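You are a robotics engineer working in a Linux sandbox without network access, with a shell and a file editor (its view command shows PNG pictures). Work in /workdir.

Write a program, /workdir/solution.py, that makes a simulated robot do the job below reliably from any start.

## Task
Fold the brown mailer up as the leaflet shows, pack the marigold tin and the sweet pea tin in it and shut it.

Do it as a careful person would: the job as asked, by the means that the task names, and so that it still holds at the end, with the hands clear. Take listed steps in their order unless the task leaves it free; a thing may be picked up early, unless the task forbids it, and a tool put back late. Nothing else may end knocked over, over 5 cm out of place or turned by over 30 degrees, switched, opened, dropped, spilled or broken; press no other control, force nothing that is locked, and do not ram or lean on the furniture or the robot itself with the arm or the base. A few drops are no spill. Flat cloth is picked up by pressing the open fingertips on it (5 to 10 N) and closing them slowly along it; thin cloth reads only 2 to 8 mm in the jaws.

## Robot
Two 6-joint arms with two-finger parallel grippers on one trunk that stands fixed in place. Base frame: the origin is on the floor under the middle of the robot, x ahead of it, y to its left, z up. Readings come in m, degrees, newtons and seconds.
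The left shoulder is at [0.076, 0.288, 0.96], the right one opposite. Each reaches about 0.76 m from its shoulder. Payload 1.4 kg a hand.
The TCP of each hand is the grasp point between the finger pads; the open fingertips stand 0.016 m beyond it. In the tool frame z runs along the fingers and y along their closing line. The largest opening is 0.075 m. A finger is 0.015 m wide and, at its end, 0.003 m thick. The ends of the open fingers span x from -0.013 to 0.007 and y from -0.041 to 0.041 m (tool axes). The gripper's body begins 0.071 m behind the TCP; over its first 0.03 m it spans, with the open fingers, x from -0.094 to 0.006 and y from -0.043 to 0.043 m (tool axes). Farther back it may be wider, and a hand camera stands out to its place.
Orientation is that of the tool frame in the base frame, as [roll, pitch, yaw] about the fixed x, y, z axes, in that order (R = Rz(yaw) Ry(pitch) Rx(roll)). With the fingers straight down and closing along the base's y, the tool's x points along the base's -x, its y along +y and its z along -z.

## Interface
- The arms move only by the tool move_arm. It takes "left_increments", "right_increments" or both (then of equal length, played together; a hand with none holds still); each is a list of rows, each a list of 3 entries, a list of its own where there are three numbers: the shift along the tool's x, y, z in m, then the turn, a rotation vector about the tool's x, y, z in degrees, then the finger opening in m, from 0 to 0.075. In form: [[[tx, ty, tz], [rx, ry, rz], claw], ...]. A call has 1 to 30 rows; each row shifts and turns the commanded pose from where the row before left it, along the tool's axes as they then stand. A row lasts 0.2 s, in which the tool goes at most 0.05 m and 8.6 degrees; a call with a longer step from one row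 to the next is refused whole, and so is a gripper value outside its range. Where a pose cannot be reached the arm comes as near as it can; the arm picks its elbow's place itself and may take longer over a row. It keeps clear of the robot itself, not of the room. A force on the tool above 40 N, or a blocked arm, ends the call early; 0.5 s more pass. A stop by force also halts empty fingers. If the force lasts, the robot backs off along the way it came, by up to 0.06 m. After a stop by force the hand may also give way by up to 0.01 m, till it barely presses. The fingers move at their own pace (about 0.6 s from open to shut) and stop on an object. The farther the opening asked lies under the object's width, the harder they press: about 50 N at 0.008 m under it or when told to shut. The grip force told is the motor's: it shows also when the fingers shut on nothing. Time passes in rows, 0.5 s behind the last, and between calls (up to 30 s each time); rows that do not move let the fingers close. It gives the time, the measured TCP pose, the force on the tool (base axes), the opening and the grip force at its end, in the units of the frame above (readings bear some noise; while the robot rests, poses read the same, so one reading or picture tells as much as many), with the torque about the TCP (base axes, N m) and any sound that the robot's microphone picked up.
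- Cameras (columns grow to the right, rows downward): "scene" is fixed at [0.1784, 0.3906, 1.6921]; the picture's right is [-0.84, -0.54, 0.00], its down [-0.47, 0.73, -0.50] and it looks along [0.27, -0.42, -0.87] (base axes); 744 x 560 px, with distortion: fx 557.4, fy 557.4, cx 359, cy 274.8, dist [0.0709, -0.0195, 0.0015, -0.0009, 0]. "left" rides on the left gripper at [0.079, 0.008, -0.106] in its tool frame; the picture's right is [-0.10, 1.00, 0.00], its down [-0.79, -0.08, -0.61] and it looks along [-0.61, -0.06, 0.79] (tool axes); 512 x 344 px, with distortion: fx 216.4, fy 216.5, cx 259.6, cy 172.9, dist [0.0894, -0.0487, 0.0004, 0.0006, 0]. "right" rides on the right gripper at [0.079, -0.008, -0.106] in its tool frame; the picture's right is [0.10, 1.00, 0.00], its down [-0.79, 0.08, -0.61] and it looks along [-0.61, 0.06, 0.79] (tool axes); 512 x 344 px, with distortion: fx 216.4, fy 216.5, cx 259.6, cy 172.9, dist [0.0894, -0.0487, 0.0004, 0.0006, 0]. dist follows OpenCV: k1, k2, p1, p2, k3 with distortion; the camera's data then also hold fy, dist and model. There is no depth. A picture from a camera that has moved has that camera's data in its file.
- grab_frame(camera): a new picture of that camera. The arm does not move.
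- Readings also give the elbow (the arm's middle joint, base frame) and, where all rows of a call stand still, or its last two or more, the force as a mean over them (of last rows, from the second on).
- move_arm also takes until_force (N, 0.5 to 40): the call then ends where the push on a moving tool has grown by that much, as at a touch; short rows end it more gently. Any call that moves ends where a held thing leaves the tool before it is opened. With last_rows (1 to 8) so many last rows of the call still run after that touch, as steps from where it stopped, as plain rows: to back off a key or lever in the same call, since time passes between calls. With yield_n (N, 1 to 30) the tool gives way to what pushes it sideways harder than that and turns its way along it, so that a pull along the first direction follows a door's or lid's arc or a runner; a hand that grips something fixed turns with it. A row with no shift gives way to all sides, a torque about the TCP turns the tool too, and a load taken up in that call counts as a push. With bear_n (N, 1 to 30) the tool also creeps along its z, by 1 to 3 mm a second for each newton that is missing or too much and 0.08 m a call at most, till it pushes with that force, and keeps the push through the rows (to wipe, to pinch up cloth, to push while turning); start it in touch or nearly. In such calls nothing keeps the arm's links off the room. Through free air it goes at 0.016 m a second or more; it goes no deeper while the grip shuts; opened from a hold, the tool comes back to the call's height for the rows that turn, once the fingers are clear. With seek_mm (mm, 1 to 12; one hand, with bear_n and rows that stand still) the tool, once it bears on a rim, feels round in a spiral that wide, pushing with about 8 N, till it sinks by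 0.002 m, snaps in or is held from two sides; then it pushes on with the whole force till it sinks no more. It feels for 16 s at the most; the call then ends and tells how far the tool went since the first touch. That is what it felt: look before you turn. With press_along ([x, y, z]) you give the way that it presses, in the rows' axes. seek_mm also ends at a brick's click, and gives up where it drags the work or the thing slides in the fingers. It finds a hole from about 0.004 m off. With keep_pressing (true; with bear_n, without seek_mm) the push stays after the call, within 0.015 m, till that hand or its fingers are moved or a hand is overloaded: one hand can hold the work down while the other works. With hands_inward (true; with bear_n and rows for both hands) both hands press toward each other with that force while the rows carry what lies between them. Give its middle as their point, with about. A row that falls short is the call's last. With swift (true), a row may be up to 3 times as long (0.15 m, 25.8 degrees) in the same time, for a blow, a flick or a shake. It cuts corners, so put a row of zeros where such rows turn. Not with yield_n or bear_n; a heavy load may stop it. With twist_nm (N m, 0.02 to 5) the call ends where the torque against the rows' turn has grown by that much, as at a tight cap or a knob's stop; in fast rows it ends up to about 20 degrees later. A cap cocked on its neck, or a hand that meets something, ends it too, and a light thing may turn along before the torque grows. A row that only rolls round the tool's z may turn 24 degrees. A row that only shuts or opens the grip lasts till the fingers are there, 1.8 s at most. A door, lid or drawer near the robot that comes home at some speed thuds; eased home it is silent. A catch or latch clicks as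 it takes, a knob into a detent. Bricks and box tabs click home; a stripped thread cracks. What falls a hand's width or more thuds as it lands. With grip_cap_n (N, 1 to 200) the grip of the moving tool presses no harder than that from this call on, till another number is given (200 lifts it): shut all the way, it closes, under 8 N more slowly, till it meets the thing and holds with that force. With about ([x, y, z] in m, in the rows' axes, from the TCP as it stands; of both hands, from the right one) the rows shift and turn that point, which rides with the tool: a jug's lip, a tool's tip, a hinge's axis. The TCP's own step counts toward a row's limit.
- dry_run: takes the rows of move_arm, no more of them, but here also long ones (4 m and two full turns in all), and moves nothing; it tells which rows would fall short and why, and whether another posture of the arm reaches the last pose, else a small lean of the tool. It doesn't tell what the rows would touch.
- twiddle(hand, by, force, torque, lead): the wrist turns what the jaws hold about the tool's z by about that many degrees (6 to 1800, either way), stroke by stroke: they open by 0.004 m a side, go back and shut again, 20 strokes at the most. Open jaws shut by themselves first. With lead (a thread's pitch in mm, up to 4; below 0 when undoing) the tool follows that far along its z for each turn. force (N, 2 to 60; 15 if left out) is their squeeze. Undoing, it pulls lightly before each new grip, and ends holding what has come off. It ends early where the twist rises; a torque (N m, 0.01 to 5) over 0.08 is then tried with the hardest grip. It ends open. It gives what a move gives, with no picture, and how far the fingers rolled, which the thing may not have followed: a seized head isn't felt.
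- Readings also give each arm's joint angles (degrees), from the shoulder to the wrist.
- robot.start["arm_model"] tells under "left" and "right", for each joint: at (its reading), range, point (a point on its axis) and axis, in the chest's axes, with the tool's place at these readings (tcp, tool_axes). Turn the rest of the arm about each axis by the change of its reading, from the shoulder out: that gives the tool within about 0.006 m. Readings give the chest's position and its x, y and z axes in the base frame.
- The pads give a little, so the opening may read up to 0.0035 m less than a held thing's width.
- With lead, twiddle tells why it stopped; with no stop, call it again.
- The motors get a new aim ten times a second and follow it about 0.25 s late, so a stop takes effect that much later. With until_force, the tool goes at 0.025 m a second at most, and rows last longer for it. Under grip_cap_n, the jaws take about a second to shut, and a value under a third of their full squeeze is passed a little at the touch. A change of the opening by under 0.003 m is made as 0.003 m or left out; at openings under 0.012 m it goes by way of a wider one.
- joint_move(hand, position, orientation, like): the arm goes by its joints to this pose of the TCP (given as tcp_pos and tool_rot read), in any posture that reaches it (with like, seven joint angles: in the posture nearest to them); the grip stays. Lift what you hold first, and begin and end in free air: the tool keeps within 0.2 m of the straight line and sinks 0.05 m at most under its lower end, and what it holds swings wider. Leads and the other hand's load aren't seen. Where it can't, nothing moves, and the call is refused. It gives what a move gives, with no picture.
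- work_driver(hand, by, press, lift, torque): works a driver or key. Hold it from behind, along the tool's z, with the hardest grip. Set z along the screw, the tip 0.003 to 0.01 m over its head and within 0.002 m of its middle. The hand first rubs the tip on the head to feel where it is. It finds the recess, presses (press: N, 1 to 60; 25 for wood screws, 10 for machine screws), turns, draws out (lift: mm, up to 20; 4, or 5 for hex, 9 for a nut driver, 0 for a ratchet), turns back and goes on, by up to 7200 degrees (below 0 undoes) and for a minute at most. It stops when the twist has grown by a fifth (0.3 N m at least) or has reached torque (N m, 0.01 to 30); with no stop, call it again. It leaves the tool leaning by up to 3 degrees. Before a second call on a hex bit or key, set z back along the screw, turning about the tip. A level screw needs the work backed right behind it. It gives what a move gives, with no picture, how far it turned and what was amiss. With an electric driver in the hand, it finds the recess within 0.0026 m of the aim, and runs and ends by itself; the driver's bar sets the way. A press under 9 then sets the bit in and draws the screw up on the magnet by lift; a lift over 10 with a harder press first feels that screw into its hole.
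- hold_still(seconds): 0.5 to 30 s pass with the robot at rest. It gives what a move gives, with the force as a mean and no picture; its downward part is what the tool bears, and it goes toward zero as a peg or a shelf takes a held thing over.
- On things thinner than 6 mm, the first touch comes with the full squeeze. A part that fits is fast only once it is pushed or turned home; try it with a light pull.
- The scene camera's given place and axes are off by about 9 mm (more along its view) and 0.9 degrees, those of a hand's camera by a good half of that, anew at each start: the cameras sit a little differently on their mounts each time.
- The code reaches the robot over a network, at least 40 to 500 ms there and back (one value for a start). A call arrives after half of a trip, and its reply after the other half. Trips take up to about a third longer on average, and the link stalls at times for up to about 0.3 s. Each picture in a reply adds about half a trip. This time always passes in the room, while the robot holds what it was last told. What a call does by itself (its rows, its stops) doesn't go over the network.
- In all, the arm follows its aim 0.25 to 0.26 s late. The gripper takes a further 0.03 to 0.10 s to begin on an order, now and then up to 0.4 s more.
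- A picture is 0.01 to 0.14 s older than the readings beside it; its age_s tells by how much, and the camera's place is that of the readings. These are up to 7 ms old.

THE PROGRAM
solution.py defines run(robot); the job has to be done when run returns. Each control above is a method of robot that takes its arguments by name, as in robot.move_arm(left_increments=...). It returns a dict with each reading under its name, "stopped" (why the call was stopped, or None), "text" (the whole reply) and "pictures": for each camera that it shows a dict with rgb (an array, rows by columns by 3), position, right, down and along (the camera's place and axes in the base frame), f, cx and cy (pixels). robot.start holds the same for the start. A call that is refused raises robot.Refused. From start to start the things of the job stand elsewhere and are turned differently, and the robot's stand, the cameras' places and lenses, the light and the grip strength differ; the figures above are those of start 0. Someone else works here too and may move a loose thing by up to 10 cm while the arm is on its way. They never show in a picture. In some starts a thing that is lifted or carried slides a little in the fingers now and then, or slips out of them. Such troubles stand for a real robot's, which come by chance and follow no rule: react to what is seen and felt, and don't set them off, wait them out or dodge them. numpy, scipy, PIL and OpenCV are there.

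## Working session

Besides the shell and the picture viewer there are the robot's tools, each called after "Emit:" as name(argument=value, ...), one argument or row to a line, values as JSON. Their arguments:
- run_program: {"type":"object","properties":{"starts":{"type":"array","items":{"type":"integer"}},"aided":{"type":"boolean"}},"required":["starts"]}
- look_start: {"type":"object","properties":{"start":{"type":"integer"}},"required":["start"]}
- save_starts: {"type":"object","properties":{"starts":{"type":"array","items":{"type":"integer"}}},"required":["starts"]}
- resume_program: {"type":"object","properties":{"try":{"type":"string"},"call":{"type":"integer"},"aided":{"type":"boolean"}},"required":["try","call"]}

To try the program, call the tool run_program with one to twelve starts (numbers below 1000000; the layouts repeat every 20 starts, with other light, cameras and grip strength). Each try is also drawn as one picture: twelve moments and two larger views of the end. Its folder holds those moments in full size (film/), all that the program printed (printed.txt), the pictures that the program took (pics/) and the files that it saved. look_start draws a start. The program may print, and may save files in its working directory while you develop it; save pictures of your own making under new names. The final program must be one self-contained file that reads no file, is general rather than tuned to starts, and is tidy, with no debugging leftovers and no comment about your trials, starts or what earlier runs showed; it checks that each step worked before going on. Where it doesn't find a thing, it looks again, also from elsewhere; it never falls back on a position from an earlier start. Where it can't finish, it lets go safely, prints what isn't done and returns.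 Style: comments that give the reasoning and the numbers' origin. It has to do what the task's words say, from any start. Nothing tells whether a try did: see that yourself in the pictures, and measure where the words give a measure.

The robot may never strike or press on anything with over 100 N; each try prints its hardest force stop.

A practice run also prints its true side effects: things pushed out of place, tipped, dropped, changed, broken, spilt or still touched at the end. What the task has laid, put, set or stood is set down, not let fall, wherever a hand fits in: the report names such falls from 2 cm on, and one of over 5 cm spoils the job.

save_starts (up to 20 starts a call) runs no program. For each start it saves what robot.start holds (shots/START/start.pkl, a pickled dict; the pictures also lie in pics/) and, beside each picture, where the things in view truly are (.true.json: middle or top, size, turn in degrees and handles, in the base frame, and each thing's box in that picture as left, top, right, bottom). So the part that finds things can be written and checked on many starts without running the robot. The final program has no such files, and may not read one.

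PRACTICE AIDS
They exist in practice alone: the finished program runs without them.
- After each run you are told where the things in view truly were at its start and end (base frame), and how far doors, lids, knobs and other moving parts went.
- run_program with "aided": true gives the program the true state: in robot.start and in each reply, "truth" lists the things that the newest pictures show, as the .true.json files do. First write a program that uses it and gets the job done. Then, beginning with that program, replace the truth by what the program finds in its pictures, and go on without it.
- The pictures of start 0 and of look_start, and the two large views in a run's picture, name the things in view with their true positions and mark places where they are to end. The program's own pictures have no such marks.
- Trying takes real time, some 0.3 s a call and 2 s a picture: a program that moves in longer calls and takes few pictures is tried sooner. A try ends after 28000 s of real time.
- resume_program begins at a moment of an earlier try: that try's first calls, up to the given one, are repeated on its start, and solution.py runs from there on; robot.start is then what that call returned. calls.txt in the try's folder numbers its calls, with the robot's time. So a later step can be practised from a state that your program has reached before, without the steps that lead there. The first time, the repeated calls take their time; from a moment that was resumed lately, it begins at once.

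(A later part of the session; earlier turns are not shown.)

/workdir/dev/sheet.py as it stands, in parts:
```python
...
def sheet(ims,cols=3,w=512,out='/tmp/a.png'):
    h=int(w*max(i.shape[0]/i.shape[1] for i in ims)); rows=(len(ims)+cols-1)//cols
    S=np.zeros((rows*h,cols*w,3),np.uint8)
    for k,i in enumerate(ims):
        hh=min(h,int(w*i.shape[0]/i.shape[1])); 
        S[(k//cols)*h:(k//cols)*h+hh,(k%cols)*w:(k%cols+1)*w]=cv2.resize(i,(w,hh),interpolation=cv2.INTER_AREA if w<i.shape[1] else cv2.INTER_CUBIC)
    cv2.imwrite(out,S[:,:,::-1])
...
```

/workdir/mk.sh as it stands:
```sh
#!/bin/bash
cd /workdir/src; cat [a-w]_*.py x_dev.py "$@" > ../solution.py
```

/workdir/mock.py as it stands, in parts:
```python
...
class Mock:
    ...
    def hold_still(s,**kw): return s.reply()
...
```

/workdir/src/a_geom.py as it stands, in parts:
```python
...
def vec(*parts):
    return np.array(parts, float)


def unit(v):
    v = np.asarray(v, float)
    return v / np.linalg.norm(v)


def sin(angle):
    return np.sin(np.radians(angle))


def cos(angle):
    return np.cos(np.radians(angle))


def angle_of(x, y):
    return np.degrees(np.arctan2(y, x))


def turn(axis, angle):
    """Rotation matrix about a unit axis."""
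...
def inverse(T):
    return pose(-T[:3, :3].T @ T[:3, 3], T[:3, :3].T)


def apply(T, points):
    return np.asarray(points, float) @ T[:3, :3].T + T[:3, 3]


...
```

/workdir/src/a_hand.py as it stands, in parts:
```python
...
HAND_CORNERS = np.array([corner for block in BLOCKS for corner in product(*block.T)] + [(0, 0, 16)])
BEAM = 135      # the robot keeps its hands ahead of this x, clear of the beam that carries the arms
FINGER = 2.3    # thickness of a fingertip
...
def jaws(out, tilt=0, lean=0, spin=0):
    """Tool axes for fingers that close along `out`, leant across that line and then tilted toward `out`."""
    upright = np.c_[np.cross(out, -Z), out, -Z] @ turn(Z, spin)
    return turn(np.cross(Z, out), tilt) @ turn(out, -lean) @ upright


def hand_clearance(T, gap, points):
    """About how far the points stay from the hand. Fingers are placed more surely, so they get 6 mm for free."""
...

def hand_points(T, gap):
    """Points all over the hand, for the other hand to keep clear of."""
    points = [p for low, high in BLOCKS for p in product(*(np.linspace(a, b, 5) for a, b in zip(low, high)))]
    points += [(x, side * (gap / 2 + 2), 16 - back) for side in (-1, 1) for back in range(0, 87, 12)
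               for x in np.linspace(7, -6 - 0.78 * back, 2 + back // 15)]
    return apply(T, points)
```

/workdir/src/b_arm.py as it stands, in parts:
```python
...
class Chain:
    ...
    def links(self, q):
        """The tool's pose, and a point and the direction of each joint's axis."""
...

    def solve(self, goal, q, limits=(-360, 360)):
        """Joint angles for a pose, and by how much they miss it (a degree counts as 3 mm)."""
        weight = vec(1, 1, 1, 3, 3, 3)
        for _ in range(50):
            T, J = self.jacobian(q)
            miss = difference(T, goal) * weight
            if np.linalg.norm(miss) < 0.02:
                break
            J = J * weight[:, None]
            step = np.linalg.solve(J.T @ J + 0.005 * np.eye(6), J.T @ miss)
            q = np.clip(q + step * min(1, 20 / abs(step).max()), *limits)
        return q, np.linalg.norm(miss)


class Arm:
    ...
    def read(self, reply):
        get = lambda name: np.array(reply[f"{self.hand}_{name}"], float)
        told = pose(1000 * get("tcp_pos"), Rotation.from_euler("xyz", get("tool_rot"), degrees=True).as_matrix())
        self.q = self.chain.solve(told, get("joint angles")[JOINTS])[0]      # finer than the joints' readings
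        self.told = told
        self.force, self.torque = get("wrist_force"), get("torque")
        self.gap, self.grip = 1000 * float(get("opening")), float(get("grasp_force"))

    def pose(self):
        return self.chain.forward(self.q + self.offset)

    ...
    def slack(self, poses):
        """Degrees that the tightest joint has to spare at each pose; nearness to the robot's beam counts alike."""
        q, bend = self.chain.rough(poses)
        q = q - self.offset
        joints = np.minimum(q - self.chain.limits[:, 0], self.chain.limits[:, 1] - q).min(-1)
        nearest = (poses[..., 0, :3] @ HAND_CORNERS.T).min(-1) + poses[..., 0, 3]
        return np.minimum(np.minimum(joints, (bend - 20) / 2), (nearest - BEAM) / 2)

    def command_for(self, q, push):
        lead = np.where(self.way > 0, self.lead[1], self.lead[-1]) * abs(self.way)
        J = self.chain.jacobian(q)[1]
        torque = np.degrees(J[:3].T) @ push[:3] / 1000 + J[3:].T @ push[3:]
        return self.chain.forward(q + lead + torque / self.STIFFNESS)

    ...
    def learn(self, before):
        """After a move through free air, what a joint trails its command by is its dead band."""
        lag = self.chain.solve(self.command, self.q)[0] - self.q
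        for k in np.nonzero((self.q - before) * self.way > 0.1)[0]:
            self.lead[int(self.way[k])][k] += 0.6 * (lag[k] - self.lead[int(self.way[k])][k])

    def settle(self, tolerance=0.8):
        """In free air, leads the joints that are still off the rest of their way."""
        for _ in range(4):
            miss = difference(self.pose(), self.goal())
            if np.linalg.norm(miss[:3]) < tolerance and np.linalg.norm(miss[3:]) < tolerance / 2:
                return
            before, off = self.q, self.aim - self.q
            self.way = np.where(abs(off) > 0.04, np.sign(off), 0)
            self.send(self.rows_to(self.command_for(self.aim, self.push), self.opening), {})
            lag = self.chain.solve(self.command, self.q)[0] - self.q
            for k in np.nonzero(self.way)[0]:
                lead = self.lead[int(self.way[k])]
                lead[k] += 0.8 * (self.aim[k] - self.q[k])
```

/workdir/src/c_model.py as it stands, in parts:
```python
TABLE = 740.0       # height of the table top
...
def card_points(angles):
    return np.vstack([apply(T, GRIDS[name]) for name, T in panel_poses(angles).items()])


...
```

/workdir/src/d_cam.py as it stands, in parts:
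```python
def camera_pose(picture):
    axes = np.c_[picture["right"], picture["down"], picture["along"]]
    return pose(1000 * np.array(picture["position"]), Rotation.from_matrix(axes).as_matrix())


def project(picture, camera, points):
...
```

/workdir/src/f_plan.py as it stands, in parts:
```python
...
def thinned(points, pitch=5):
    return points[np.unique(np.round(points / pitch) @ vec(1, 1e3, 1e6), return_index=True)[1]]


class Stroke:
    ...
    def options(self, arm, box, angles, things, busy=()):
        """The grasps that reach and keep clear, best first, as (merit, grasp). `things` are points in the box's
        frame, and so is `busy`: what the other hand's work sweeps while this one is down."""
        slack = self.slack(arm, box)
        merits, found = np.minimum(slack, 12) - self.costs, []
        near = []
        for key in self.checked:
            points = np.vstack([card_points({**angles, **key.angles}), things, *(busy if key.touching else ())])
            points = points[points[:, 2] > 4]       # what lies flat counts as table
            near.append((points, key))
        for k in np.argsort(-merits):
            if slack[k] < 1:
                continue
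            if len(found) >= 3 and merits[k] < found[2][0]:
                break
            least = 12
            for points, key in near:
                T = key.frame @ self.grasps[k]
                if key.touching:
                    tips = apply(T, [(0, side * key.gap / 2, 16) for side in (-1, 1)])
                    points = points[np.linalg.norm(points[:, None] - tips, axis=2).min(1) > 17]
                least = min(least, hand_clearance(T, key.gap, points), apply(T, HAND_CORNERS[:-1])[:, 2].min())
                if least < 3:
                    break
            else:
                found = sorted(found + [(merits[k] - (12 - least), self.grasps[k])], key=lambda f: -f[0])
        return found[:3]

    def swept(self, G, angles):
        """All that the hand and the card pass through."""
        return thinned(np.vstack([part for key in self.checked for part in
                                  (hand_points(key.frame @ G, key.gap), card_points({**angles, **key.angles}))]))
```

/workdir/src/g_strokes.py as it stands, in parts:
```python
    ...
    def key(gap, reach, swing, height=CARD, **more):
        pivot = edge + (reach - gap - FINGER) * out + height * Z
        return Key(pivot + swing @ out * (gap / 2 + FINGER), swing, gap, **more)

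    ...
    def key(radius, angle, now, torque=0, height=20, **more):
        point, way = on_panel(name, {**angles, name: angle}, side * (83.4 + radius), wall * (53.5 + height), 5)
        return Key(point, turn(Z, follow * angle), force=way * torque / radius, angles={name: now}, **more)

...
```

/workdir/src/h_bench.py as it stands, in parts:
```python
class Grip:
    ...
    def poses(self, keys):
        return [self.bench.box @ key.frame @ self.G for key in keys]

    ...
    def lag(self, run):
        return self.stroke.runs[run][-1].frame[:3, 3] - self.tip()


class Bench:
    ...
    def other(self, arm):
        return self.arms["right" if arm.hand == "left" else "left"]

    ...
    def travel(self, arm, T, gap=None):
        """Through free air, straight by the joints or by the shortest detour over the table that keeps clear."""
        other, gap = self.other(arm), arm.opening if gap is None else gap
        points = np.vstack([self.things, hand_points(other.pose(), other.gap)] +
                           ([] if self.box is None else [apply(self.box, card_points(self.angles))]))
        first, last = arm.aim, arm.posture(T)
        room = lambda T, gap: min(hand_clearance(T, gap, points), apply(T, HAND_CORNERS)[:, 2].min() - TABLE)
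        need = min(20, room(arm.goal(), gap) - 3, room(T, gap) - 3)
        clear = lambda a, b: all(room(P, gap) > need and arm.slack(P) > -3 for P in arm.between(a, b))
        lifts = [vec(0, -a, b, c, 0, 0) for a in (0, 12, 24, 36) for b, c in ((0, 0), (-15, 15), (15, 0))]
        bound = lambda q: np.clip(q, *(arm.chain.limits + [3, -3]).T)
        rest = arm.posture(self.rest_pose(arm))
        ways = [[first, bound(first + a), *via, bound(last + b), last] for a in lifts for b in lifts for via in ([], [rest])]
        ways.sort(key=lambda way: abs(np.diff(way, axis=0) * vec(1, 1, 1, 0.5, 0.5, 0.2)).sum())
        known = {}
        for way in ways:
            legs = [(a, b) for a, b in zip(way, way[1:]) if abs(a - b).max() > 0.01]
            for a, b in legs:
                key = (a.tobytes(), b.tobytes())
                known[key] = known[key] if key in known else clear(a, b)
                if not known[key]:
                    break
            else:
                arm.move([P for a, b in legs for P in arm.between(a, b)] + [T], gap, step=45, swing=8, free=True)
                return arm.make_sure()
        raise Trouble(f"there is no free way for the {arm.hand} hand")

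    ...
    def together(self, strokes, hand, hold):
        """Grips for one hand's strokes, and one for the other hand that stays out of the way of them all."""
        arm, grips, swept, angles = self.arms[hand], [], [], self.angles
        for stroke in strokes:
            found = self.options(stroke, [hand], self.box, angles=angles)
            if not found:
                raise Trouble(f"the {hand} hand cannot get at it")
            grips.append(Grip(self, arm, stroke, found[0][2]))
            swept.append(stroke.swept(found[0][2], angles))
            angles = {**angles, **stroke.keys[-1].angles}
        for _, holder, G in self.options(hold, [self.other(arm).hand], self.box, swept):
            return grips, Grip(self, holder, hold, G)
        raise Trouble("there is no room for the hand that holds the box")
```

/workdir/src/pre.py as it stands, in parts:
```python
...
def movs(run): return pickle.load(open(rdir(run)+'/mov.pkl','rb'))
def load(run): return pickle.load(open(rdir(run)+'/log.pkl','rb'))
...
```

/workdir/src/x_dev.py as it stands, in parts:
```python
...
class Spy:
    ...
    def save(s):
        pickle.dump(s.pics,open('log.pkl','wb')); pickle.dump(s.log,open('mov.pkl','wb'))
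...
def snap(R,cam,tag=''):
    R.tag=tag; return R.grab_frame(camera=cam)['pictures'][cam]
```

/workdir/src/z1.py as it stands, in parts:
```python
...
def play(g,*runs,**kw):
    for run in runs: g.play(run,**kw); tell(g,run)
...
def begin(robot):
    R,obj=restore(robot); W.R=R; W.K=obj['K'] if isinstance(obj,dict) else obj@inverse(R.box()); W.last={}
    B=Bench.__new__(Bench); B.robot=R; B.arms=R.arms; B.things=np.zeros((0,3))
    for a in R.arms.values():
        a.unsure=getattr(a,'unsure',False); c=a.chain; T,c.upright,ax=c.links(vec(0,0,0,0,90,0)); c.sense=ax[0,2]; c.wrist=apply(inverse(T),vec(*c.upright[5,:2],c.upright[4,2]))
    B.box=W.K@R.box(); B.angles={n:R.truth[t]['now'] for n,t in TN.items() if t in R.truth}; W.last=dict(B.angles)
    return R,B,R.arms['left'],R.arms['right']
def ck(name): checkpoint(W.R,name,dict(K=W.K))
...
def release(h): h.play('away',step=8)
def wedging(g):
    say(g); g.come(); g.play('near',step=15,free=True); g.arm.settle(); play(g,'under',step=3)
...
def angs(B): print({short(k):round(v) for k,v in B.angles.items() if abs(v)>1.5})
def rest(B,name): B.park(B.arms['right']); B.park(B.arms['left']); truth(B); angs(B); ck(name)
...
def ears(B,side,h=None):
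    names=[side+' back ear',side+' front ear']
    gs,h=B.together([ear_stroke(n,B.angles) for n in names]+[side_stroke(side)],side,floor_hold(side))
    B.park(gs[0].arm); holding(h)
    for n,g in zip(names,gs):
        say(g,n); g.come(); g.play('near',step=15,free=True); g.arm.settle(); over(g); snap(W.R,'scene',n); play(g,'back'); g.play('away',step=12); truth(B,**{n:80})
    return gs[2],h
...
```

View /tmp/a.png

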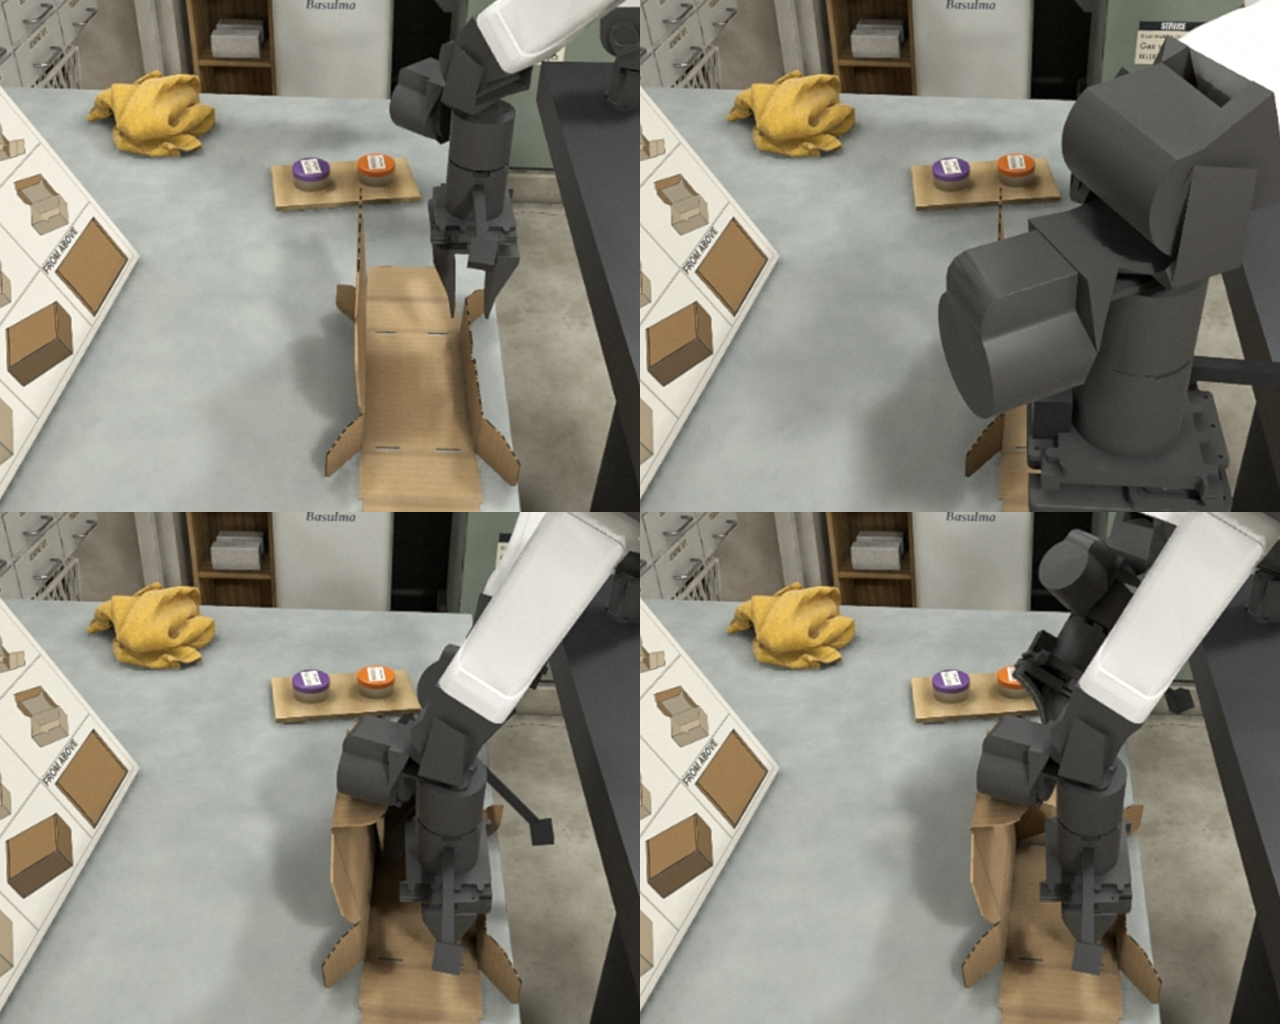

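```bash
cd /workdir; cat > /tmp/d.py <<'E'
exec(open('/workdir/src/zpre2.txt').read())
print(L.chain.upright, L.chain.wrist, Rt.chain.wrist); print(L.chain.links(vec(0,0,0,0,90,0))[2])
LL=load(50); ims=[]
def draw(im,pic,C,P,col):
    for p in project(pic,C,P): cv2.circle(im,tuple(np.round(p*2).astype(int)),1,col,-1)
def ring(c,a,r):
    b=unit(np.cross(a,[.3,.5,.8])); d=np.cross(a,b); return np.array([c+r*(b*cos(t)+d*sin(t)) for t in range(0,360,10)])
for l in (LL[0],LL[2]):
    pic=l['pic']; im=cv2.resize(pic['rgb'],None,fx=2,fy=2,interpolation=cv2.INTER_CUBIC); C=camera_pose(pic)
    a=L; T,P,A=a.chain.links(l['arms']['left']['q']+a.offset); w=apply(T,a.chain.wrist); print(T[:3,3],w,P,A)
    draw(im,pic,C,apply(T,HAND_CORNERS),(255,255,0))
    for p,q in zip(P[:5],[*P[1:5],w]): draw(im,pic,C,np.linspace(p,q,20),(255,0,0))
    out=unit(w-P[3]-((w-P[3])@A[3])*A[3])
    for s in (35,95): draw(im,pic,C,ring(w+s*out,out,33),(0,255,0))
    draw(im,pic,C,ring(P[3]+35*A[3],A[3],33),(0,255,255)); draw(im,pic,C,ring(P[3]-35*A[3],A[3],33),(0,255,255))
    ims.append(im[150:950,600:1400])
sheet(ims,2,700)
E
python3 /tmp/d.py
```

```text
[[  60.2  299.9  919. ]
 [  80.2  299.8  959.9]
 [  80.2  299.9 1223.9]
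 [  20.1  299.8 1468.9]
 [ -19.3  299.9 1543. ]
 [  20.1  299.9 1578.2]] [ -44.    -0.  -166.3] [ -44.    -0.1 -166.3]
[[ 0.  0. -1.]
 [ 0.  1.  0.]
 [ 0.  1. -0.]
 [ 0.  1.  0.]
 [-1.  0.  0.]
 [-0.  0. -1.]]
[294.8 105.4 834.8] [ 295.6   60.7 1000.9] [[  60.2  299.9  919. ]
 [  74.2  285.6  959.9]
 [ 144.   214.7 1204.4]
 [ 295.9   60.4 1075. ]
 [ 323.2   32.6 1000.7]
 [ 295.4   60.9  965.7]] [[ 0.   0.  -1. ]
 [ 0.7  0.7  0. ]
 [ 0.7  0.7  0. ]
 [ 0.7  0.7 -0. ]
 [ 0.7 -0.7 -0. ]
 [ 0.  -0.   1. ]]
[322.1 206.6 758.3] [329.2 193.  929.7] [[  60.2  299.9  919. ]
 [  78.8  292.5  959.9]
 [ 180.3  252.1 1200.2]
 [ 327.3  193.7 1003.7]
 [ 365.8  178.4  930.8]
 [ 327.7  186.7  895. ]] [[ 0.   0.  -1. ]
 [ 0.4  0.9  0. ]
 [ 0.4  0.9 -0. ]
 [ 0.4  0.9  0. ]
 [ 0.9 -0.4  0. ]
 [ 0.   0.2  1. ]]
```

View /tmp/a.png

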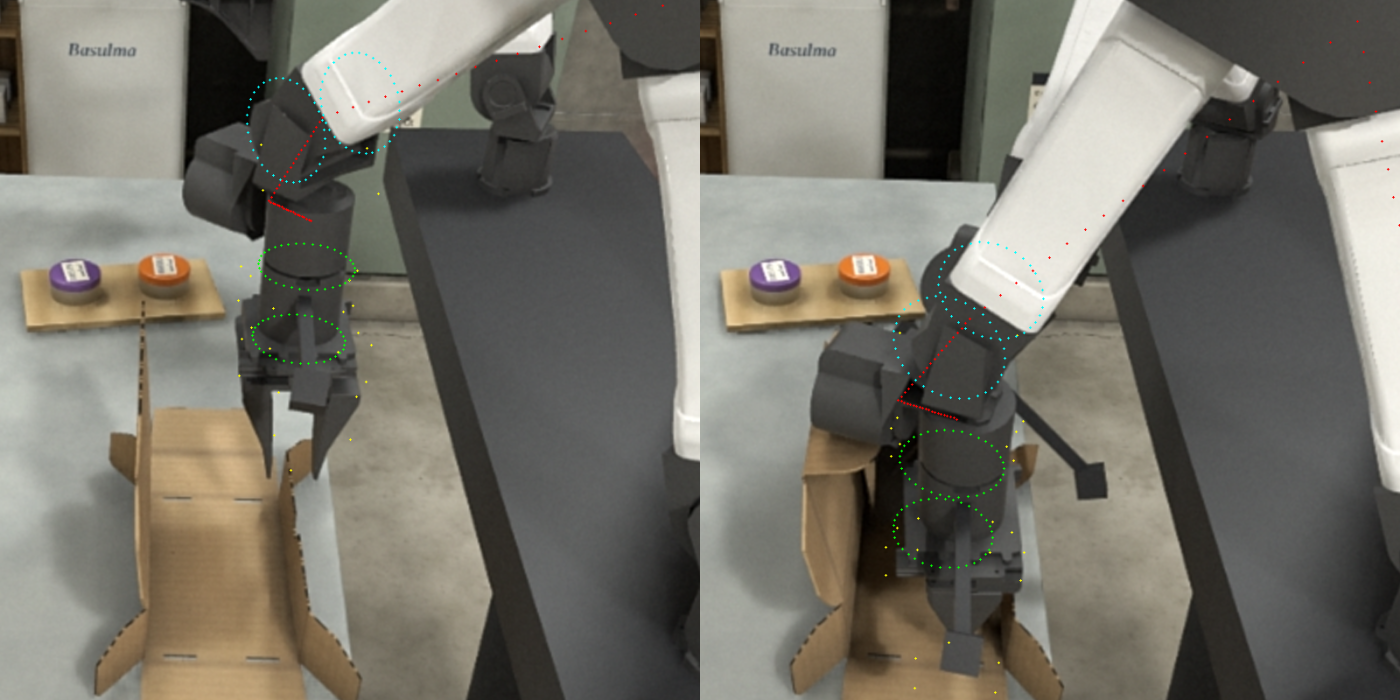

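```bash
cd /workdir; cat > /tmp/d.py <<'E'
exec(open('/workdir/src/zpre2.txt').read())
print(Rt.lead, Rt.offset, L.lead)
for m in movs(50)[-14:]:
    Rt.q=m['aim']['right']; Rt.read(m['r']); c=Rt.chain.solve(m['cmd']['right'],Rt.q)[0]
    print(m['n'],'aim-q',m['aim']['right']-Rt.q,'cmd-q',c-Rt.q,Rt.force,np.round(Rt.q))
E
python3 /tmp/d.py
```

```text
{-1: array([-0.2,  0.2, -0.9, -0.8, -0.6, -0.4]), 1: array([0.1, 1. , 0.3, 0.1, 0.2, 0.1])} [-2.1  0.2 -0.   2.9  1.2 -1.5] {-1: array([ 0.1, -0.4, -0.2, -0.5, -0.3, -0.2]), 1: array([0.4, 0.5, 0.4, 0.3, 0.3, 0.2])}
208 aim-q [ 0.1  0.6 -0.2  0.2 -0.2 -0.1] cmd-q [-0.1  0.5 -0.7  0.2  0.1 -0.4] [ 1.6  0.8 -0.8] [-25.   7. 103.  66.  89. -25.]
209 aim-q [-0.2 -0.1 -0.   1.  -0.2 -0.2] cmd-q [-0.2  0.9 -0.9  0.2 -0.8 -0.1] [-0.5 -1.4 -0.1] [28. 39. 96.  6. 55.  7.]
210 aim-q [ 1.2 -0.6 -0.   0.5 -1.6  0.5] cmd-q [ 1.1 -0.4  0.2  0.4 -1.4  0.5] [ 6.8  0.3 -2.7] [ 31.  46. 101.  -6.  58.   9.]
211 aim-q [ 0.9 -0.6  0.1  0.5 -2.   0.4] cmd-q [ 1.6 -0.4 -0.8  0.6 -2.7  0.7] [ 0.2 -4.6 -1.6] [ 31.  46. 101.  -6.  58.   9.]
212 aim-q [ 0.8 -0.3 -0.2  0.6 -1.9  0.3] cmd-q [ 2.2 -0.6  0.   1.1 -4.2  0.9] [ 8.5 -3.2 -2.6] [ 31.  46. 101.  -6.  58.   9.]
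213 aim-q [ 0.5 -0.4  0.5  0.1 -1.9  0.4] cmd-q [ 2.6 -0.9 -0.3  1.1 -5.8  1.3] [ 5.3 -3.6 -1.5] [ 31.  46. 100.  -5.  58.   9.]
214 aim-q [-0.6  0.1  0.4  0.8 -1.   0.3] cmd-q [ 1.9 -0.7  0.5  1.8 -6.4  1.6] [ 9.5 -0.2 -2.8] [ 32.  45. 100.  -6.  57.   9.]
215 aim-q [-1.3  1.7 -4.2  3.7  3.7  3. ] cmd-q [ 0.5  2.5 -4.8  4.4  3.4  4.7] [ 1.3 -0.9  2. ] [ 60.  37. 119. -19. 116.  77.]
216 aim-q [-2.   0.  -0.  -0.8  0.2 -1.6] cmd-q [-0.2  0.8 -0.6 -0.2 -0.   0.1] [-2.2 -5.2  2.2] [ 60.  39. 115. -14. 119.  82.]
217 aim-q [-0.2  0.1  0.  -0.9  5.2 -0.3] cmd-q [-0.7  0.8 -0.6 -0.3 -0.5 -0.6] [-3.5 -3.4 -0.9] [ 58.  40. 113. -13. 114.  79.]
219 aim-q [-0.2  0.  -0.4 -1.   5.9 -0.1] cmd-q [-0.4  1.  -0.8  0.6 -0.3 -0.6] [-3.  -2.   2.5] [ 43.  32. 132. -34.  79.  43.]
220 aim-q [-1.8  0.6 -0.8 -1.1  1.  -1.3] cmd-q [ 0.2 -0.2 -1.2  0.5  0.3  0.2] [ 0.2 -2.  -4.2] [ 43.  18. 136. -23.  82.  43.]
222 aim-q [-2.3  0.3 -0.  -1.3  5.5 -0.6] cmd-q [-0.3 -0.5 -0.4  0.4 -0.6 -1. ] [ 0.8 -0.3 -2.2] [ 64.  10. 133.   7.  70. -22.]
223 aim-q [-3.9 11.5 -7.4 -4.3 -0.5 -4.1] cmd-q [-4.1 12.4 -7.8 -3.4 -3.3 -4.9] [-0.6  1.2  2.5] [ 63.  14. 134.   1.  75. -20.]
```

```bash
cd /workdir; python3 - <<'E'
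def sub(f,*pairs):
    p='/workdir/src/'+f; s=open(p).read()
    for a,b in pairs:
        assert a in s,(f,a); s=s.replace(a,b)
    open(p,'w').write(s)
open('/workdir/dev/sub.py','w').write('''def sub(f,*pairs):
    p='/workdir/src/'+f; s=open(p).read()
    for a,b in pairs:
        assert a in s,(f,a); s=s.replace(a,b)
    open(p,'w').write(s)
''')
sub('b_arm.py',('''    def solve(self, goal, q''','''    def knuckles(self, poses):
        """Middles of three balls round the wrist's motors, which stand out from the arm's plane and not from the hand."""
        wrist = poses[..., :3, 3] + poses[..., :3, :3] @ self.wrist
        ahead = (wrist - self.upright[0]) * [1, 1, 0]
        ahead /= np.linalg.norm(ahead, axis=-1, keepdims=True)
        pitch = angle_of(poses[..., 2, 2], (poses[..., :3, 2] * ahead).sum(-1))[..., None]
        along, outward = sin(pitch) * ahead + cos(pitch) * Z, sin(pitch) * Z - cos(pitch) * ahead
        return np.stack([wrist + 45 * outward, wrist + 78 * outward, wrist - 74 * along], -2)

    def solve(self, goal, q'''),
('''            self.lead[int(self.way[k])][k] += 0.6 * (lag[k] - self.lead[int(self.way[k])][k])
''','''            self.adapt(k, 0.6 * (lag[k] - self.lead[int(self.way[k])][k]))

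    def adapt(self, joint, change):
        """Friction and sag account for 1.2 degrees at most; more would mean that the hand has met something."""
        lead = self.lead[int(self.way[joint])]
        lead[joint] = np.clip(lead[joint] + change, -1.2, 1.2)
'''),
('''            lag = self.chain.solve(self.command, self.q)[0] - self.q
            for k in np.nonzero(self.way)[0]:
                lead = self.lead[int(self.way[k])]
                lead[k] += 0.8 * (self.aim[k] - self.q[k])
''','''            for k in np.nonzero(self.way)[0]:
                self.adapt(k, 0.8 * (self.aim[k] - self.q[k]))
'''),("before, off = self.q, self.aim - self.q","off = self.aim - self.q"))
sub('a_hand.py',('''def hand_points(T, gap):
    """Points all over the hand, for the other hand to keep clear of."""''','''def wrist_clearance(knuckles, points):
    """How far the points, and a table under them at height 0, stay from the wrist's motors."""
    return np.linalg.norm(points[:, None] - knuckles, axis=2).min(0, initial=200).__sub__(KNUCKLES).min()


def hand_points(T, gap, knuckles):
    """Points all over hand and wrist, for the other hand to keep clear of."""'''),
("    return apply(T, points)\n","""    ball = np.array([unit(p) for p in product((-1, 0, 1), repeat=3) if any(p)])
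    return np.vstack([apply(T, points)] + [middle + radius * ball for middle, radius in zip(knuckles, KNUCKLES)])
"""),("BEAM = 135","KNUCKLES = vec(38, 38, 48)      # radii of the balls round the wrist's motors\nBEAM = 135"))
sub('a_hand.py',('''def wrist_clearance(knuckles, points):
    """How far the points, and a table under them at height 0, stay from the wrist's motors."""
    return np.linalg.norm(points[:, None] - knuckles, axis=2).min(0, initial=200).__sub__(KNUCKLES).min()
''','''def wrist_clearance(knuckles, points, table):
    """How far the points and the table stay from the wrist's motors."""
    nearest = np.linalg.norm(points[:, None] - knuckles, axis=2).min(0, initial=200)
    return (np.minimum(nearest, knuckles[:, 2] - table) - KNUCKLES).min()
'''))
sub('f_plan.py',('''                least = min(least, hand_clearance(T, key.gap, points), apply(T, HAND_CORNERS[:-1])[:, 2].min())
''','''                least = min(least, hand_clearance(T, key.gap, points), apply(T, HAND_CORNERS[:-1])[:, 2].min(),
                            wrist_clearance(arm.knuckles_in(box, T), points, 0))
'''),('''    def swept(self, G, angles):
        """All that the hand and the card pass through."""
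        return thinned(np.vstack([part for key in self.checked for part in
                                  (hand_points(key.frame @ G, key.gap), card_points({**angles, **key.angles}))]))''',
'''    def swept(self, arm, box, G, angles):
        """All that the hand and the card pass through."""
        hand = [hand_points(key.frame @ G, key.gap, arm.knuckles_in(box, key.frame @ G)) for key in self.checked]
        return thinned(np.vstack(hand + [card_points({**angles, **key.angles}) for key in self.checked]))'''))
sub('b_arm.py',('''    def command_for(self''','''    def knuckles_in(self, frame, T):
        return apply(inverse(frame), self.chain.knuckles(frame @ T))

    def command_for(self'''))
sub('h_bench.py',("hand_points(other.pose(), other.gap)]","hand_points(other.pose(), other.gap, other.chain.knuckles(other.pose()))]"),
("room = lambda T, gap: min(hand_clearance(T, gap, points), apply(T, HAND_CORNERS)[:, 2].min() - TABLE)","room = lambda T, gap: min(hand_clearance(T, gap, points), apply(T, HAND_CORNERS)[:, 2].min() - TABLE,\n                                  wrist_clearance(arm.chain.knuckles(T), points, TABLE))"),
("stroke.swept(found[0][2], angles)","stroke.swept(arm, self.box, found[0][2], angles)"))
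sub('zpre2.txt',("cl.append((round(hand_clearance(T,key.gap,pts)),names[id(key)]));","cl.append((round(hand_clearance(T,key.gap,pts)),names[id(key)])); cl.append((round(wrist_clearance(arm.knuckles_in(box,T),pts,0)),'wrist '+names[id(key)]));"))
E
python3 ck.py 50 canon
cat > src/t3.py <<'E'
def run(robot):
    R,B,L,Rt=begin(robot)
    try:
        g,h=ears(B,'right'); angs(B); ck('ears')
        wedging(g); play(g,'rise'); play(g,'over'); snap(R,'right'); play(g,'home',step=4); snap(R,'right'); play(g,'free','away'); release(h); rest(B,'side')
    finally: R.save()
E
./mk.sh y_ck.py z1.py t3.py; python3 mock.py | tail -3
```

```text
/workdir/runs/050_start17 205
mock ok ['hold left up [-0.32, -0.19, 0.93] x [0.9, -0.3, 0.3] at [-26.  -0.   4.]', 'right back ear right up [0.63, -0.37, 0.68] x [0.1, -0.9, -0.5] at [ 0. -0.  4.]', 'right front ear right up [0.5, -0.13, 0.86] x [0.8, -0.2, -0.5] at [ 0. -0.  3.]', "{'f': 88, 'b': 93, 'l': -8, 't': 7, 'li': 11, 'lfe': -38, 'lbe': -40, 'ri': 8, 'rfe': 80, 'rbe': 80}", 'CK ears 221', ' right up [-0.0, -0.31, 0.95] x [0.0, -1.0, -0.3] at [  0. -10.   2.]', "{'f': 88, 'b': 93, 'l': -8, 't': 7, 'li': 11, 'lfe': -38, 'lbe': -40, 'ri': 8, 'rfe': 80, 'rbe': 80}", 'CK side 235']
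```

Emit:
resume_program(
  try="050_start17",
  call=205,
  aided=true,
)

```text
start 17: the program crashed; ended at 483 s after 17 calls; force stops 0; side effects: wj mailer is still touched; picture: runs/051_start17/film.png
truly, at the start (base frame, m): brown mailer middle [0.356, 0.076, 0.741], turned -77.0 degrees; marigold tin middle [0.4, -0.254, 0.764], turned -82.0 degrees; brown mailer inside top [0.36, 0.076, 0.742], turned -77.0 degrees; sweet pea tin middle [0.49, -0.235, 0.764], turned -74.0 degrees; brown mailer front wall middle [0.279, 0.058, 0.741], turned to 0.0 degrees (shut 90.0, open 0.0); brown mailer left front ear middle [0.256, 0.162, 0.741], turned to -0.0 degrees (shut 90.0, open 0.0); brown mailer left outer wall middle [0.331, 0.185, 0.741], turned to -0.0 degrees (shut 90.0, open 0.0); brown mailer left wall top middle [0.324, 0.212, 0.741], turned to 0.0 degrees (shut 90.0, open 0.0); brown mailer back wall middle [0.434, 0.094, 0.741], turned to -0.0 degrees (shut 90.0, open 0.0); brown mailer left back ear middle [0.408, 0.197, 0.741], turned to 0.0 degrees (shut 90.0, open 0.0); brown mailer right front ear middle [0.304, -0.046, 0.741], turned to -0.0 degrees (shut 90.0, open 0.0); brown mailer right outer wall middle [0.381, -0.034, 0.741], turned to -0.0 degrees (shut 90.0, open 0.0); brown mailer left inner wall middle [0.318, 0.239, 0.741], turned to 0.0 degrees (shut 90.0, open 0.0); seed tin board middle [0.445, -0.244, 0.745], turned -78.0 degrees; brown mailer right wall top middle [0.388, -0.061, 0.741], turned to 0.0 degrees (shut 90.0, open 0.0); brown mailer right back ear middle [0.456, -0.011, 0.741], turned to 0.0 degrees (shut 90.0, open 0.0)
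truly, at the end (base frame, m): brown mailer middle [0.336, 0.142, 0.741], turned -93.0 degrees; marigold tin middle [0.4, -0.254, 0.764], turned -82.0 degrees; brown mailer inside top [0.34, 0.141, 0.742], turned -93.0 degrees; sweet pea tin middle [0.49, -0.235, 0.764], turned -74.0 degrees; brown mailer left outer wall middle [0.342, 0.253, 0.741], turned to 0.8 degrees (shut 90.0, open 0.0); brown mailer left front ear middle [0.272, 0.246, 0.765], turned to -38.4 degrees (shut 90.0, open 0.0); brown mailer left wall top middle [0.343, 0.282, 0.742], turned to 0.0 degrees (shut 90.0, open 0.0); brown mailer left back ear middle [0.408, 0.24, 0.766], turned to -39.7 degrees (shut 90.0, open 0.0); brown mailer right front ear middle [0.262, 0.043, 0.765], turned to -38.4 degrees (shut 90.0, open 0.0); brown mailer front wall middle [0.282, 0.144, 0.767], turned to 87.7 degrees (shut 90.0, open 0.0); brown mailer left inner wall middle [0.344, 0.309, 0.747], turned to 11.1 degrees (shut 90.0, open 0.0); brown mailer back wall middle [0.388, 0.139, 0.767], turned to 93.1 degrees (shut 90.0, open 0.0); brown mailer left lid wing middle [0.396, 0.236, 0.847], turned to -1.4 degrees (shut 90.0, open 0.0); brown mailer lid middle [0.391, 0.139, 0.845], turned to -7.7 degrees (shut 90.0, open 0.0); brown mailer right wall top middle [0.329, 0.002, 0.741], turned to 1.3 degrees (shut 90.0, open 0.0); brown mailer right inner wall middle [0.328, -0.026, 0.746], turned to 8.7 degrees (shut 90.0, open 0.0)
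truly, parts that move: brown mailer front wall turns from 90 (shut) to 0 (open) degrees: 0 at the start, 0 to 94.6 on the way, 87.7 at the end; brown mailer left front ear turns from 90 (shut) to 0 (open) degrees: -0 at the start, -38.4 to -0 on the way, -38.4 at the end; brown mailer left outer wall turns from 90 (shut) to 0 (open) degrees: -0 at the start, -0 to 2.4 on the way, 0.8 at the end; brown mailer left wall top turns from 90 (shut) to 0 (open) degrees: 0 at the start, 0 to 0 on the way, 0 at the end; brown mailer back wall turns from 90 (shut) to 0 (open) degrees: -0 at the start, -0 to 109.9 on the way, 93.1 at the end; brown mailer left back ear turns from 90 (shut) to 0 (open) degrees: 0 at the start, -39.7 to 0 on the way, -39.7 at the end; brown mailer right front ear turns from 90 (shut) to 0 (open) degrees: -0 at the start, -38.4 to -0 on the way, -38.4 at the end; brown mailer right outer wall turns from 90 (shut) to 0 (open) degrees: -0 at the start, -9.5 to 0.6 on the way, 0.1 at the end
hold left up [-0.32, -0.19, 0.93] x [0.9, -0.3, 0.3] at [-26.  -0.   4.]
208 press lag [4. 8. 4.] g0.0/36 F [-1. -4. 19.]   
right back ear right up [0.63, -0.37, 0.68] x [0.1, -0.9, -0.5] at [ 0. -0.  4.]
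215 over lag [-65. -21.  -4.] g0.0/41 F [18. -1. 11.] lo=2 ro=-5 rt=4 rw=-6 rbe=17 [-2.  2.  1.] 1
216 over lag [-66. -25.  -4.] g0.0/41 F [15. -3. 12.] b=106 rw=-3 [-2.  3.  1.] 1
218 back lag [ 3. -5. -4.] g0.0/40 F [ 1. -1.  0.] lw=-2 ro=-10 rt=2 rbe=23 [ 1. -3. -3.] 2
right front ear right up [0.5, -0.13, 0.86] x [0.8, -0.2, -0.5] at [ 0. -0.  3.]
Traceback (most recent call last):
  File "solution.py", line 1051, in run
    g,h=ears(B,'right'); angs(B); ck('ears')
        ~~~~^^^^^^^^^^^
  File "solution.py", line 1040, in ears
    say(g,n); g.come(); g.play('near',step=15,free=True); g.arm.settle(); over(g); snap(W.R,'scene',n); play(g,'back'); g.play('away',step=12); truth(B,**{n:80})
                        ~~~~~~^^^^^^^^^^^^^^^^^^^^^^^^^^
  File "solution.py", line 823, in play
    self.arm.move(self.poses(keys), [key.gap for key in keys] if gap is None else gap,
    ~~~~~~~~~~~~~^^^^^^^^^^^^^^^^^^^^^^^^^^^^^^^^^^^^^^^^^^^^^^^^^^^^^^^^^^^^^^^^^^^^^
  File "solution.py", line 300, in move
    self.send(rows, options)
    ~~~~~~~~~^^^^^^^^^^^^^^^
  File "solution.py", line 326, in send
    raise Trouble(f"the {self.hand} arm stopped: {[text for text in halts if text]}")
<run_path>.Trouble: the right arm stopped: ["row 2 (row 2: the arm would meet the robot's body; short by 0.004 m and 0.0 degrees)"]
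```

```bash
cd /workdir; cat > /tmp/d.py <<'E'
exec(open('/workdir/src/zpre2.txt').read())
LL=load(51); print([(l['n'],l['tag']) for l in LL])
sheet([l['pic']['rgb'][100:450,200:600] for l in LL],2,640)
for m in movs(51)[3:]:
    Rt.q=m['aim']['right']; Rt.read(m['r']); c=Rt.chain.solve(m['cmd']['right'],Rt.q)[0]
    print(m['n'],'aim-q',m['aim']['right']-Rt.q,'cmd-q',c-Rt.q,Rt.force,np.round(Rt.q),apply(inverse(B.box)@Rt.pose(),16*Z),Rt.told[:3,3])
E
python3 /tmp/d.py
```

```text
[(217, 'right back ear'), (220, '')]
209 aim-q [-0.2 -0.2  0.1  0.8 -0.2 -0.1] cmd-q [-0.1  0.8 -0.7  0.  -0.8 -0. ] [-3.6 -1.5 -0.1] [28. 40. 96.  6. 55.  7.] [122.6 115.5  83.1] [454.2  18.6 842.7]
210 aim-q [ 0.9 -0.5 -0.5  0.9 -1.1  0.2] cmd-q [ 0.8 -0.3 -0.2  0.6 -0.9  0.2] [ 3.1 -1.4 -1.1] [ 31.  46. 101.  -6.  57.   9.] [107.   94.3  19.8] [432.5  34.3 779.7]
211 aim-q [ 0.4 -0.5  0.2  1.  -1.   0.1] cmd-q [ 0.9 -0.3 -0.6  1.1 -1.7  0.2] [ 1.9 -1.9 -0.2] [ 31.  46. 100.  -6.  57.  10.] [101.5  96.1  23.8] [433.9  39.7 783.7]
212 aim-q [ 0.1 -0.1  0.3  0.9 -0.8 -0.1] cmd-q [ 0.9 -0.3  0.2  1.8 -2.   0.1] [ 0.5 -3.7 -0.1] [ 32.  46. 100.  -6.  57.  10.] [98.4 94.7 27.3] [432.3  42.7 787.2]
213 aim-q [ 0.1 -0.1  0.2  1.  -0.8  0.2] cmd-q [ 1.  -0.3  0.4  2.2 -2.  -0.2] [4.6 0.8 1.2] [ 32.  46. 100.  -6.  57.   9.] [98.4 94.4 27.2] [432.1  42.7 787.1]
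214 aim-q [ 0.   0.3 -0.2  0.9 -0.8  0.1] cmd-q [ 1.   0.   0.1  2.1 -2.   0.2] [ 6.7 -0.1 -0.6] [ 32.  45. 101.  -6.  57.   9.] [98.6 92.9 28.7] [430.6  42.4 788.6]
215 aim-q [  2.3   1.8  -1.3  -7.  -11.5   2.5] cmd-q [  3.1   2.6  -2.1  -6.8 -11.5   2.8] [ -1.3 -18.3  11.3] [ 56.  37. 116.  -8. 131.  77.] [115.8  55.9  27.4] [382.9  40.9 784.2]
216 aim-q [  2.5   1.8  -1.1  -7.3 -11.5   2.6] cmd-q [  2.1   2.6  -1.9  -7.1 -12.2   2.5] [ -3.4 -14.8  12.2] [ 55.  37. 116.  -7. 131.  77.] [116.4  59.6  27.8] [386.7  40.5 784.6]
218 aim-q [-0.1  0.   0.1  1.2 -0.5 -0.2] cmd-q [-0.3  0.9 -0.5  2.4 -1.7 -0.5] [-0.7 -0.6  0.2] [ 42.  33. 132. -36.  86.  43.] [107.9  33.7  27.9] [364.5  35.7 789.7]
219 aim-q [-1.  -0.2 -0.1 -1.2 -0.3 -0.5] cmd-q [ 0.  -0.2 -0.7  0.  -0.7 -0.3] [ 0.3 -0.9 -3.9] [ 42.  19. 135. -23.  84.  42.] [124.9   6.9  73. ] [339.2  18.  834.7]
221 aim-q [-1.1 -0.4  0.4 -0.8  0.4 -0.3] cmd-q [-0.  -0.5 -0.2  0.4 -0.1 -0.6] [ 0.7  0.2 -1.7] [ 66.   9. 134.   3.  85.  -4.] [ 116.4 -143.3   74.5] [190.2  25.6 834.3]
222 aim-q [-3.7 13.7 -5.8 -8.2 -1.3 -3. ] cmd-q [-4.  14.5 -6.1 -7.5 -2.5 -3.4] [-0.2  1.1  2.7] [ 66.  11. 135.   0.  85.  -4.] [ 115.8 -141.    64.8] [192.4  26.2 824.6]
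```

View /tmp/a.png

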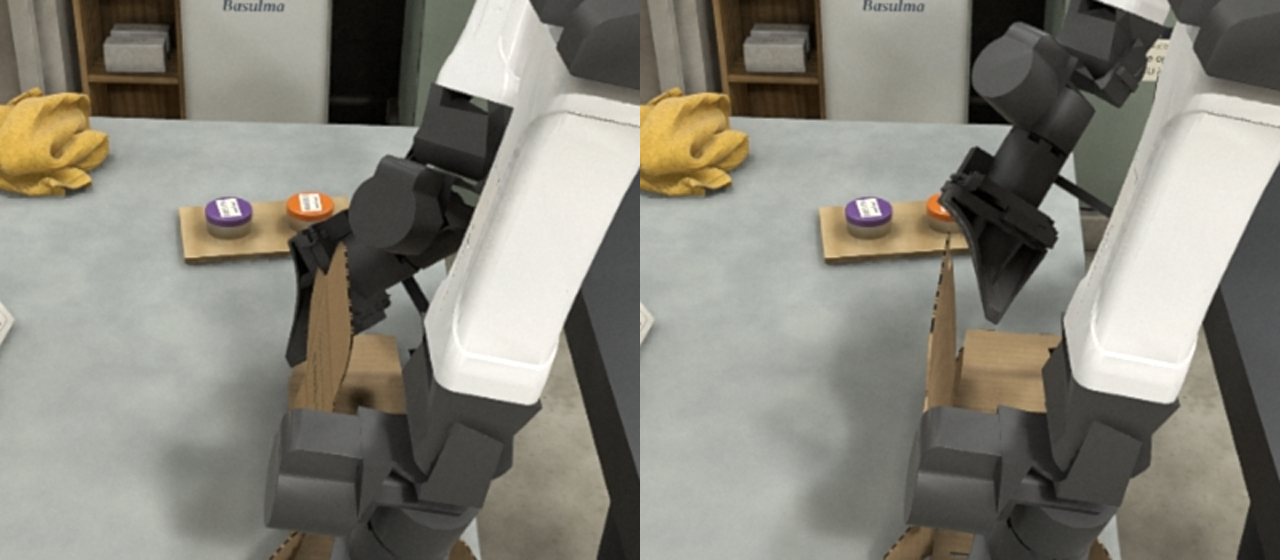

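```bash
cd /workdir; cat > src/t4.py <<'E'
def run(robot):
    R,B,L,Rt=begin(robot)
    try:
        B.travel(L,pose(vec(330,120,1120),jaws(X,0,0,0)@turn(Y,0)),75) if 0 else None
        for gap in (0,):
            for k,(tilt,spin) in enumerate([(0,0),(0,45),(0,90),(0,135),(0,-45),(0,-90)]):
                T=pose(vec(330,-190,900),jaws(Y,0,0,spin))
                try: B.travel(Rt,T,gap)
                except Trouble as e: print(e); continue
                if k==0:
                    for P in [pose(vec(330,y,z),jaws(X,0,lean,0)) for y,z,lean in ((30,1010,-50),(30,1010,50),(60,1030,-45),(60,1030,45))]+[pose(vec(330,y,z),jaws(X,0,lean,180)) for y,z,lean in ((30,1010,-50),(30,1010,50),(60,1030,-45),(60,1030,45))]:
                        C=P@L.mount
                        if C[1,2]<-.85 and L.slack(P)>2: B.travel(L,P,75); print('ok',C[:3,2:]); break
                snap(R,'left','%d'%spin)
    finally: R.save()
E
cat > /tmp/d.py <<'E'
exec(open('/workdir/src/zpre2.txt').read())
best=[]
for way in range(0,360,15):
  for tilt in range(0,91,10):
    for spin in range(0,360,15):
      for y,z in ((40,1000),(80,1020)):
        P=pose(vec(330,y,z),jaws(turn(Z,way)@X,tilt,0,spin)); C=P@L.mount
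        d=unit(vec(330,-190,990)-C[:3,3]); 
        if C[:3,2]@d>.97 and abs(d[2])<.25: best.append((L.slack(P),way,tilt,spin,y,z,C[:3,3].round()))
print(sorted(best,key=lambda b:-b[0])[:5])
E
python3 /tmp/d.py
```

```text
[(np.float64(45.162376699161), 105, 60, 90, 40, 1000, array([303., 170., 983.])), (np.float64(43.20837652938807), 105, 50, 120, 40, 1000, array([ 343.,  172., 1018.])), (np.float64(43.12570409900799), 105, 60, 105, 40, 1000, array([323., 173., 987.])), (np.float64(42.41510912181212), 105, 50, 120, 80, 1020, array([ 343.,  212., 1038.])), (np.float64(42.03083257864827), 120, 50, 105, 40, 1000, array([ 289.,  167., 1010.]))]
```

```bash
cd /workdir; cat > src/t4.py <<'E'
def run(robot):
    R,B,L,Rt=begin(robot)
    try:
        B.travel(Rt,pose(vec(350,-110,960),jaws(Y,0,0,0)),0)
        B.travel(L,pose(vec(350,40,1040),jaws(turn(Z,105)@X,60,0,90)),75)
        for gap,spin in ((0,0),(0,45),(0,90),(60,90),(0,-45),(0,-90),(60,-90)):
            try: B.travel(Rt,pose(vec(350,-110,960),jaws(Y,0,0,spin)),gap)
            except Trouble as e: print(e); continue
            R.hold_still(seconds=.7); snap(R,'left','%d'%spin)
    finally: R.save()
E
./mk.sh y_ck.py z1.py t4.py; python3 mock.py | tail -3
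```

```text
mock ok ['the right arm cannot reach its place', 'the right arm cannot reach its place']
```

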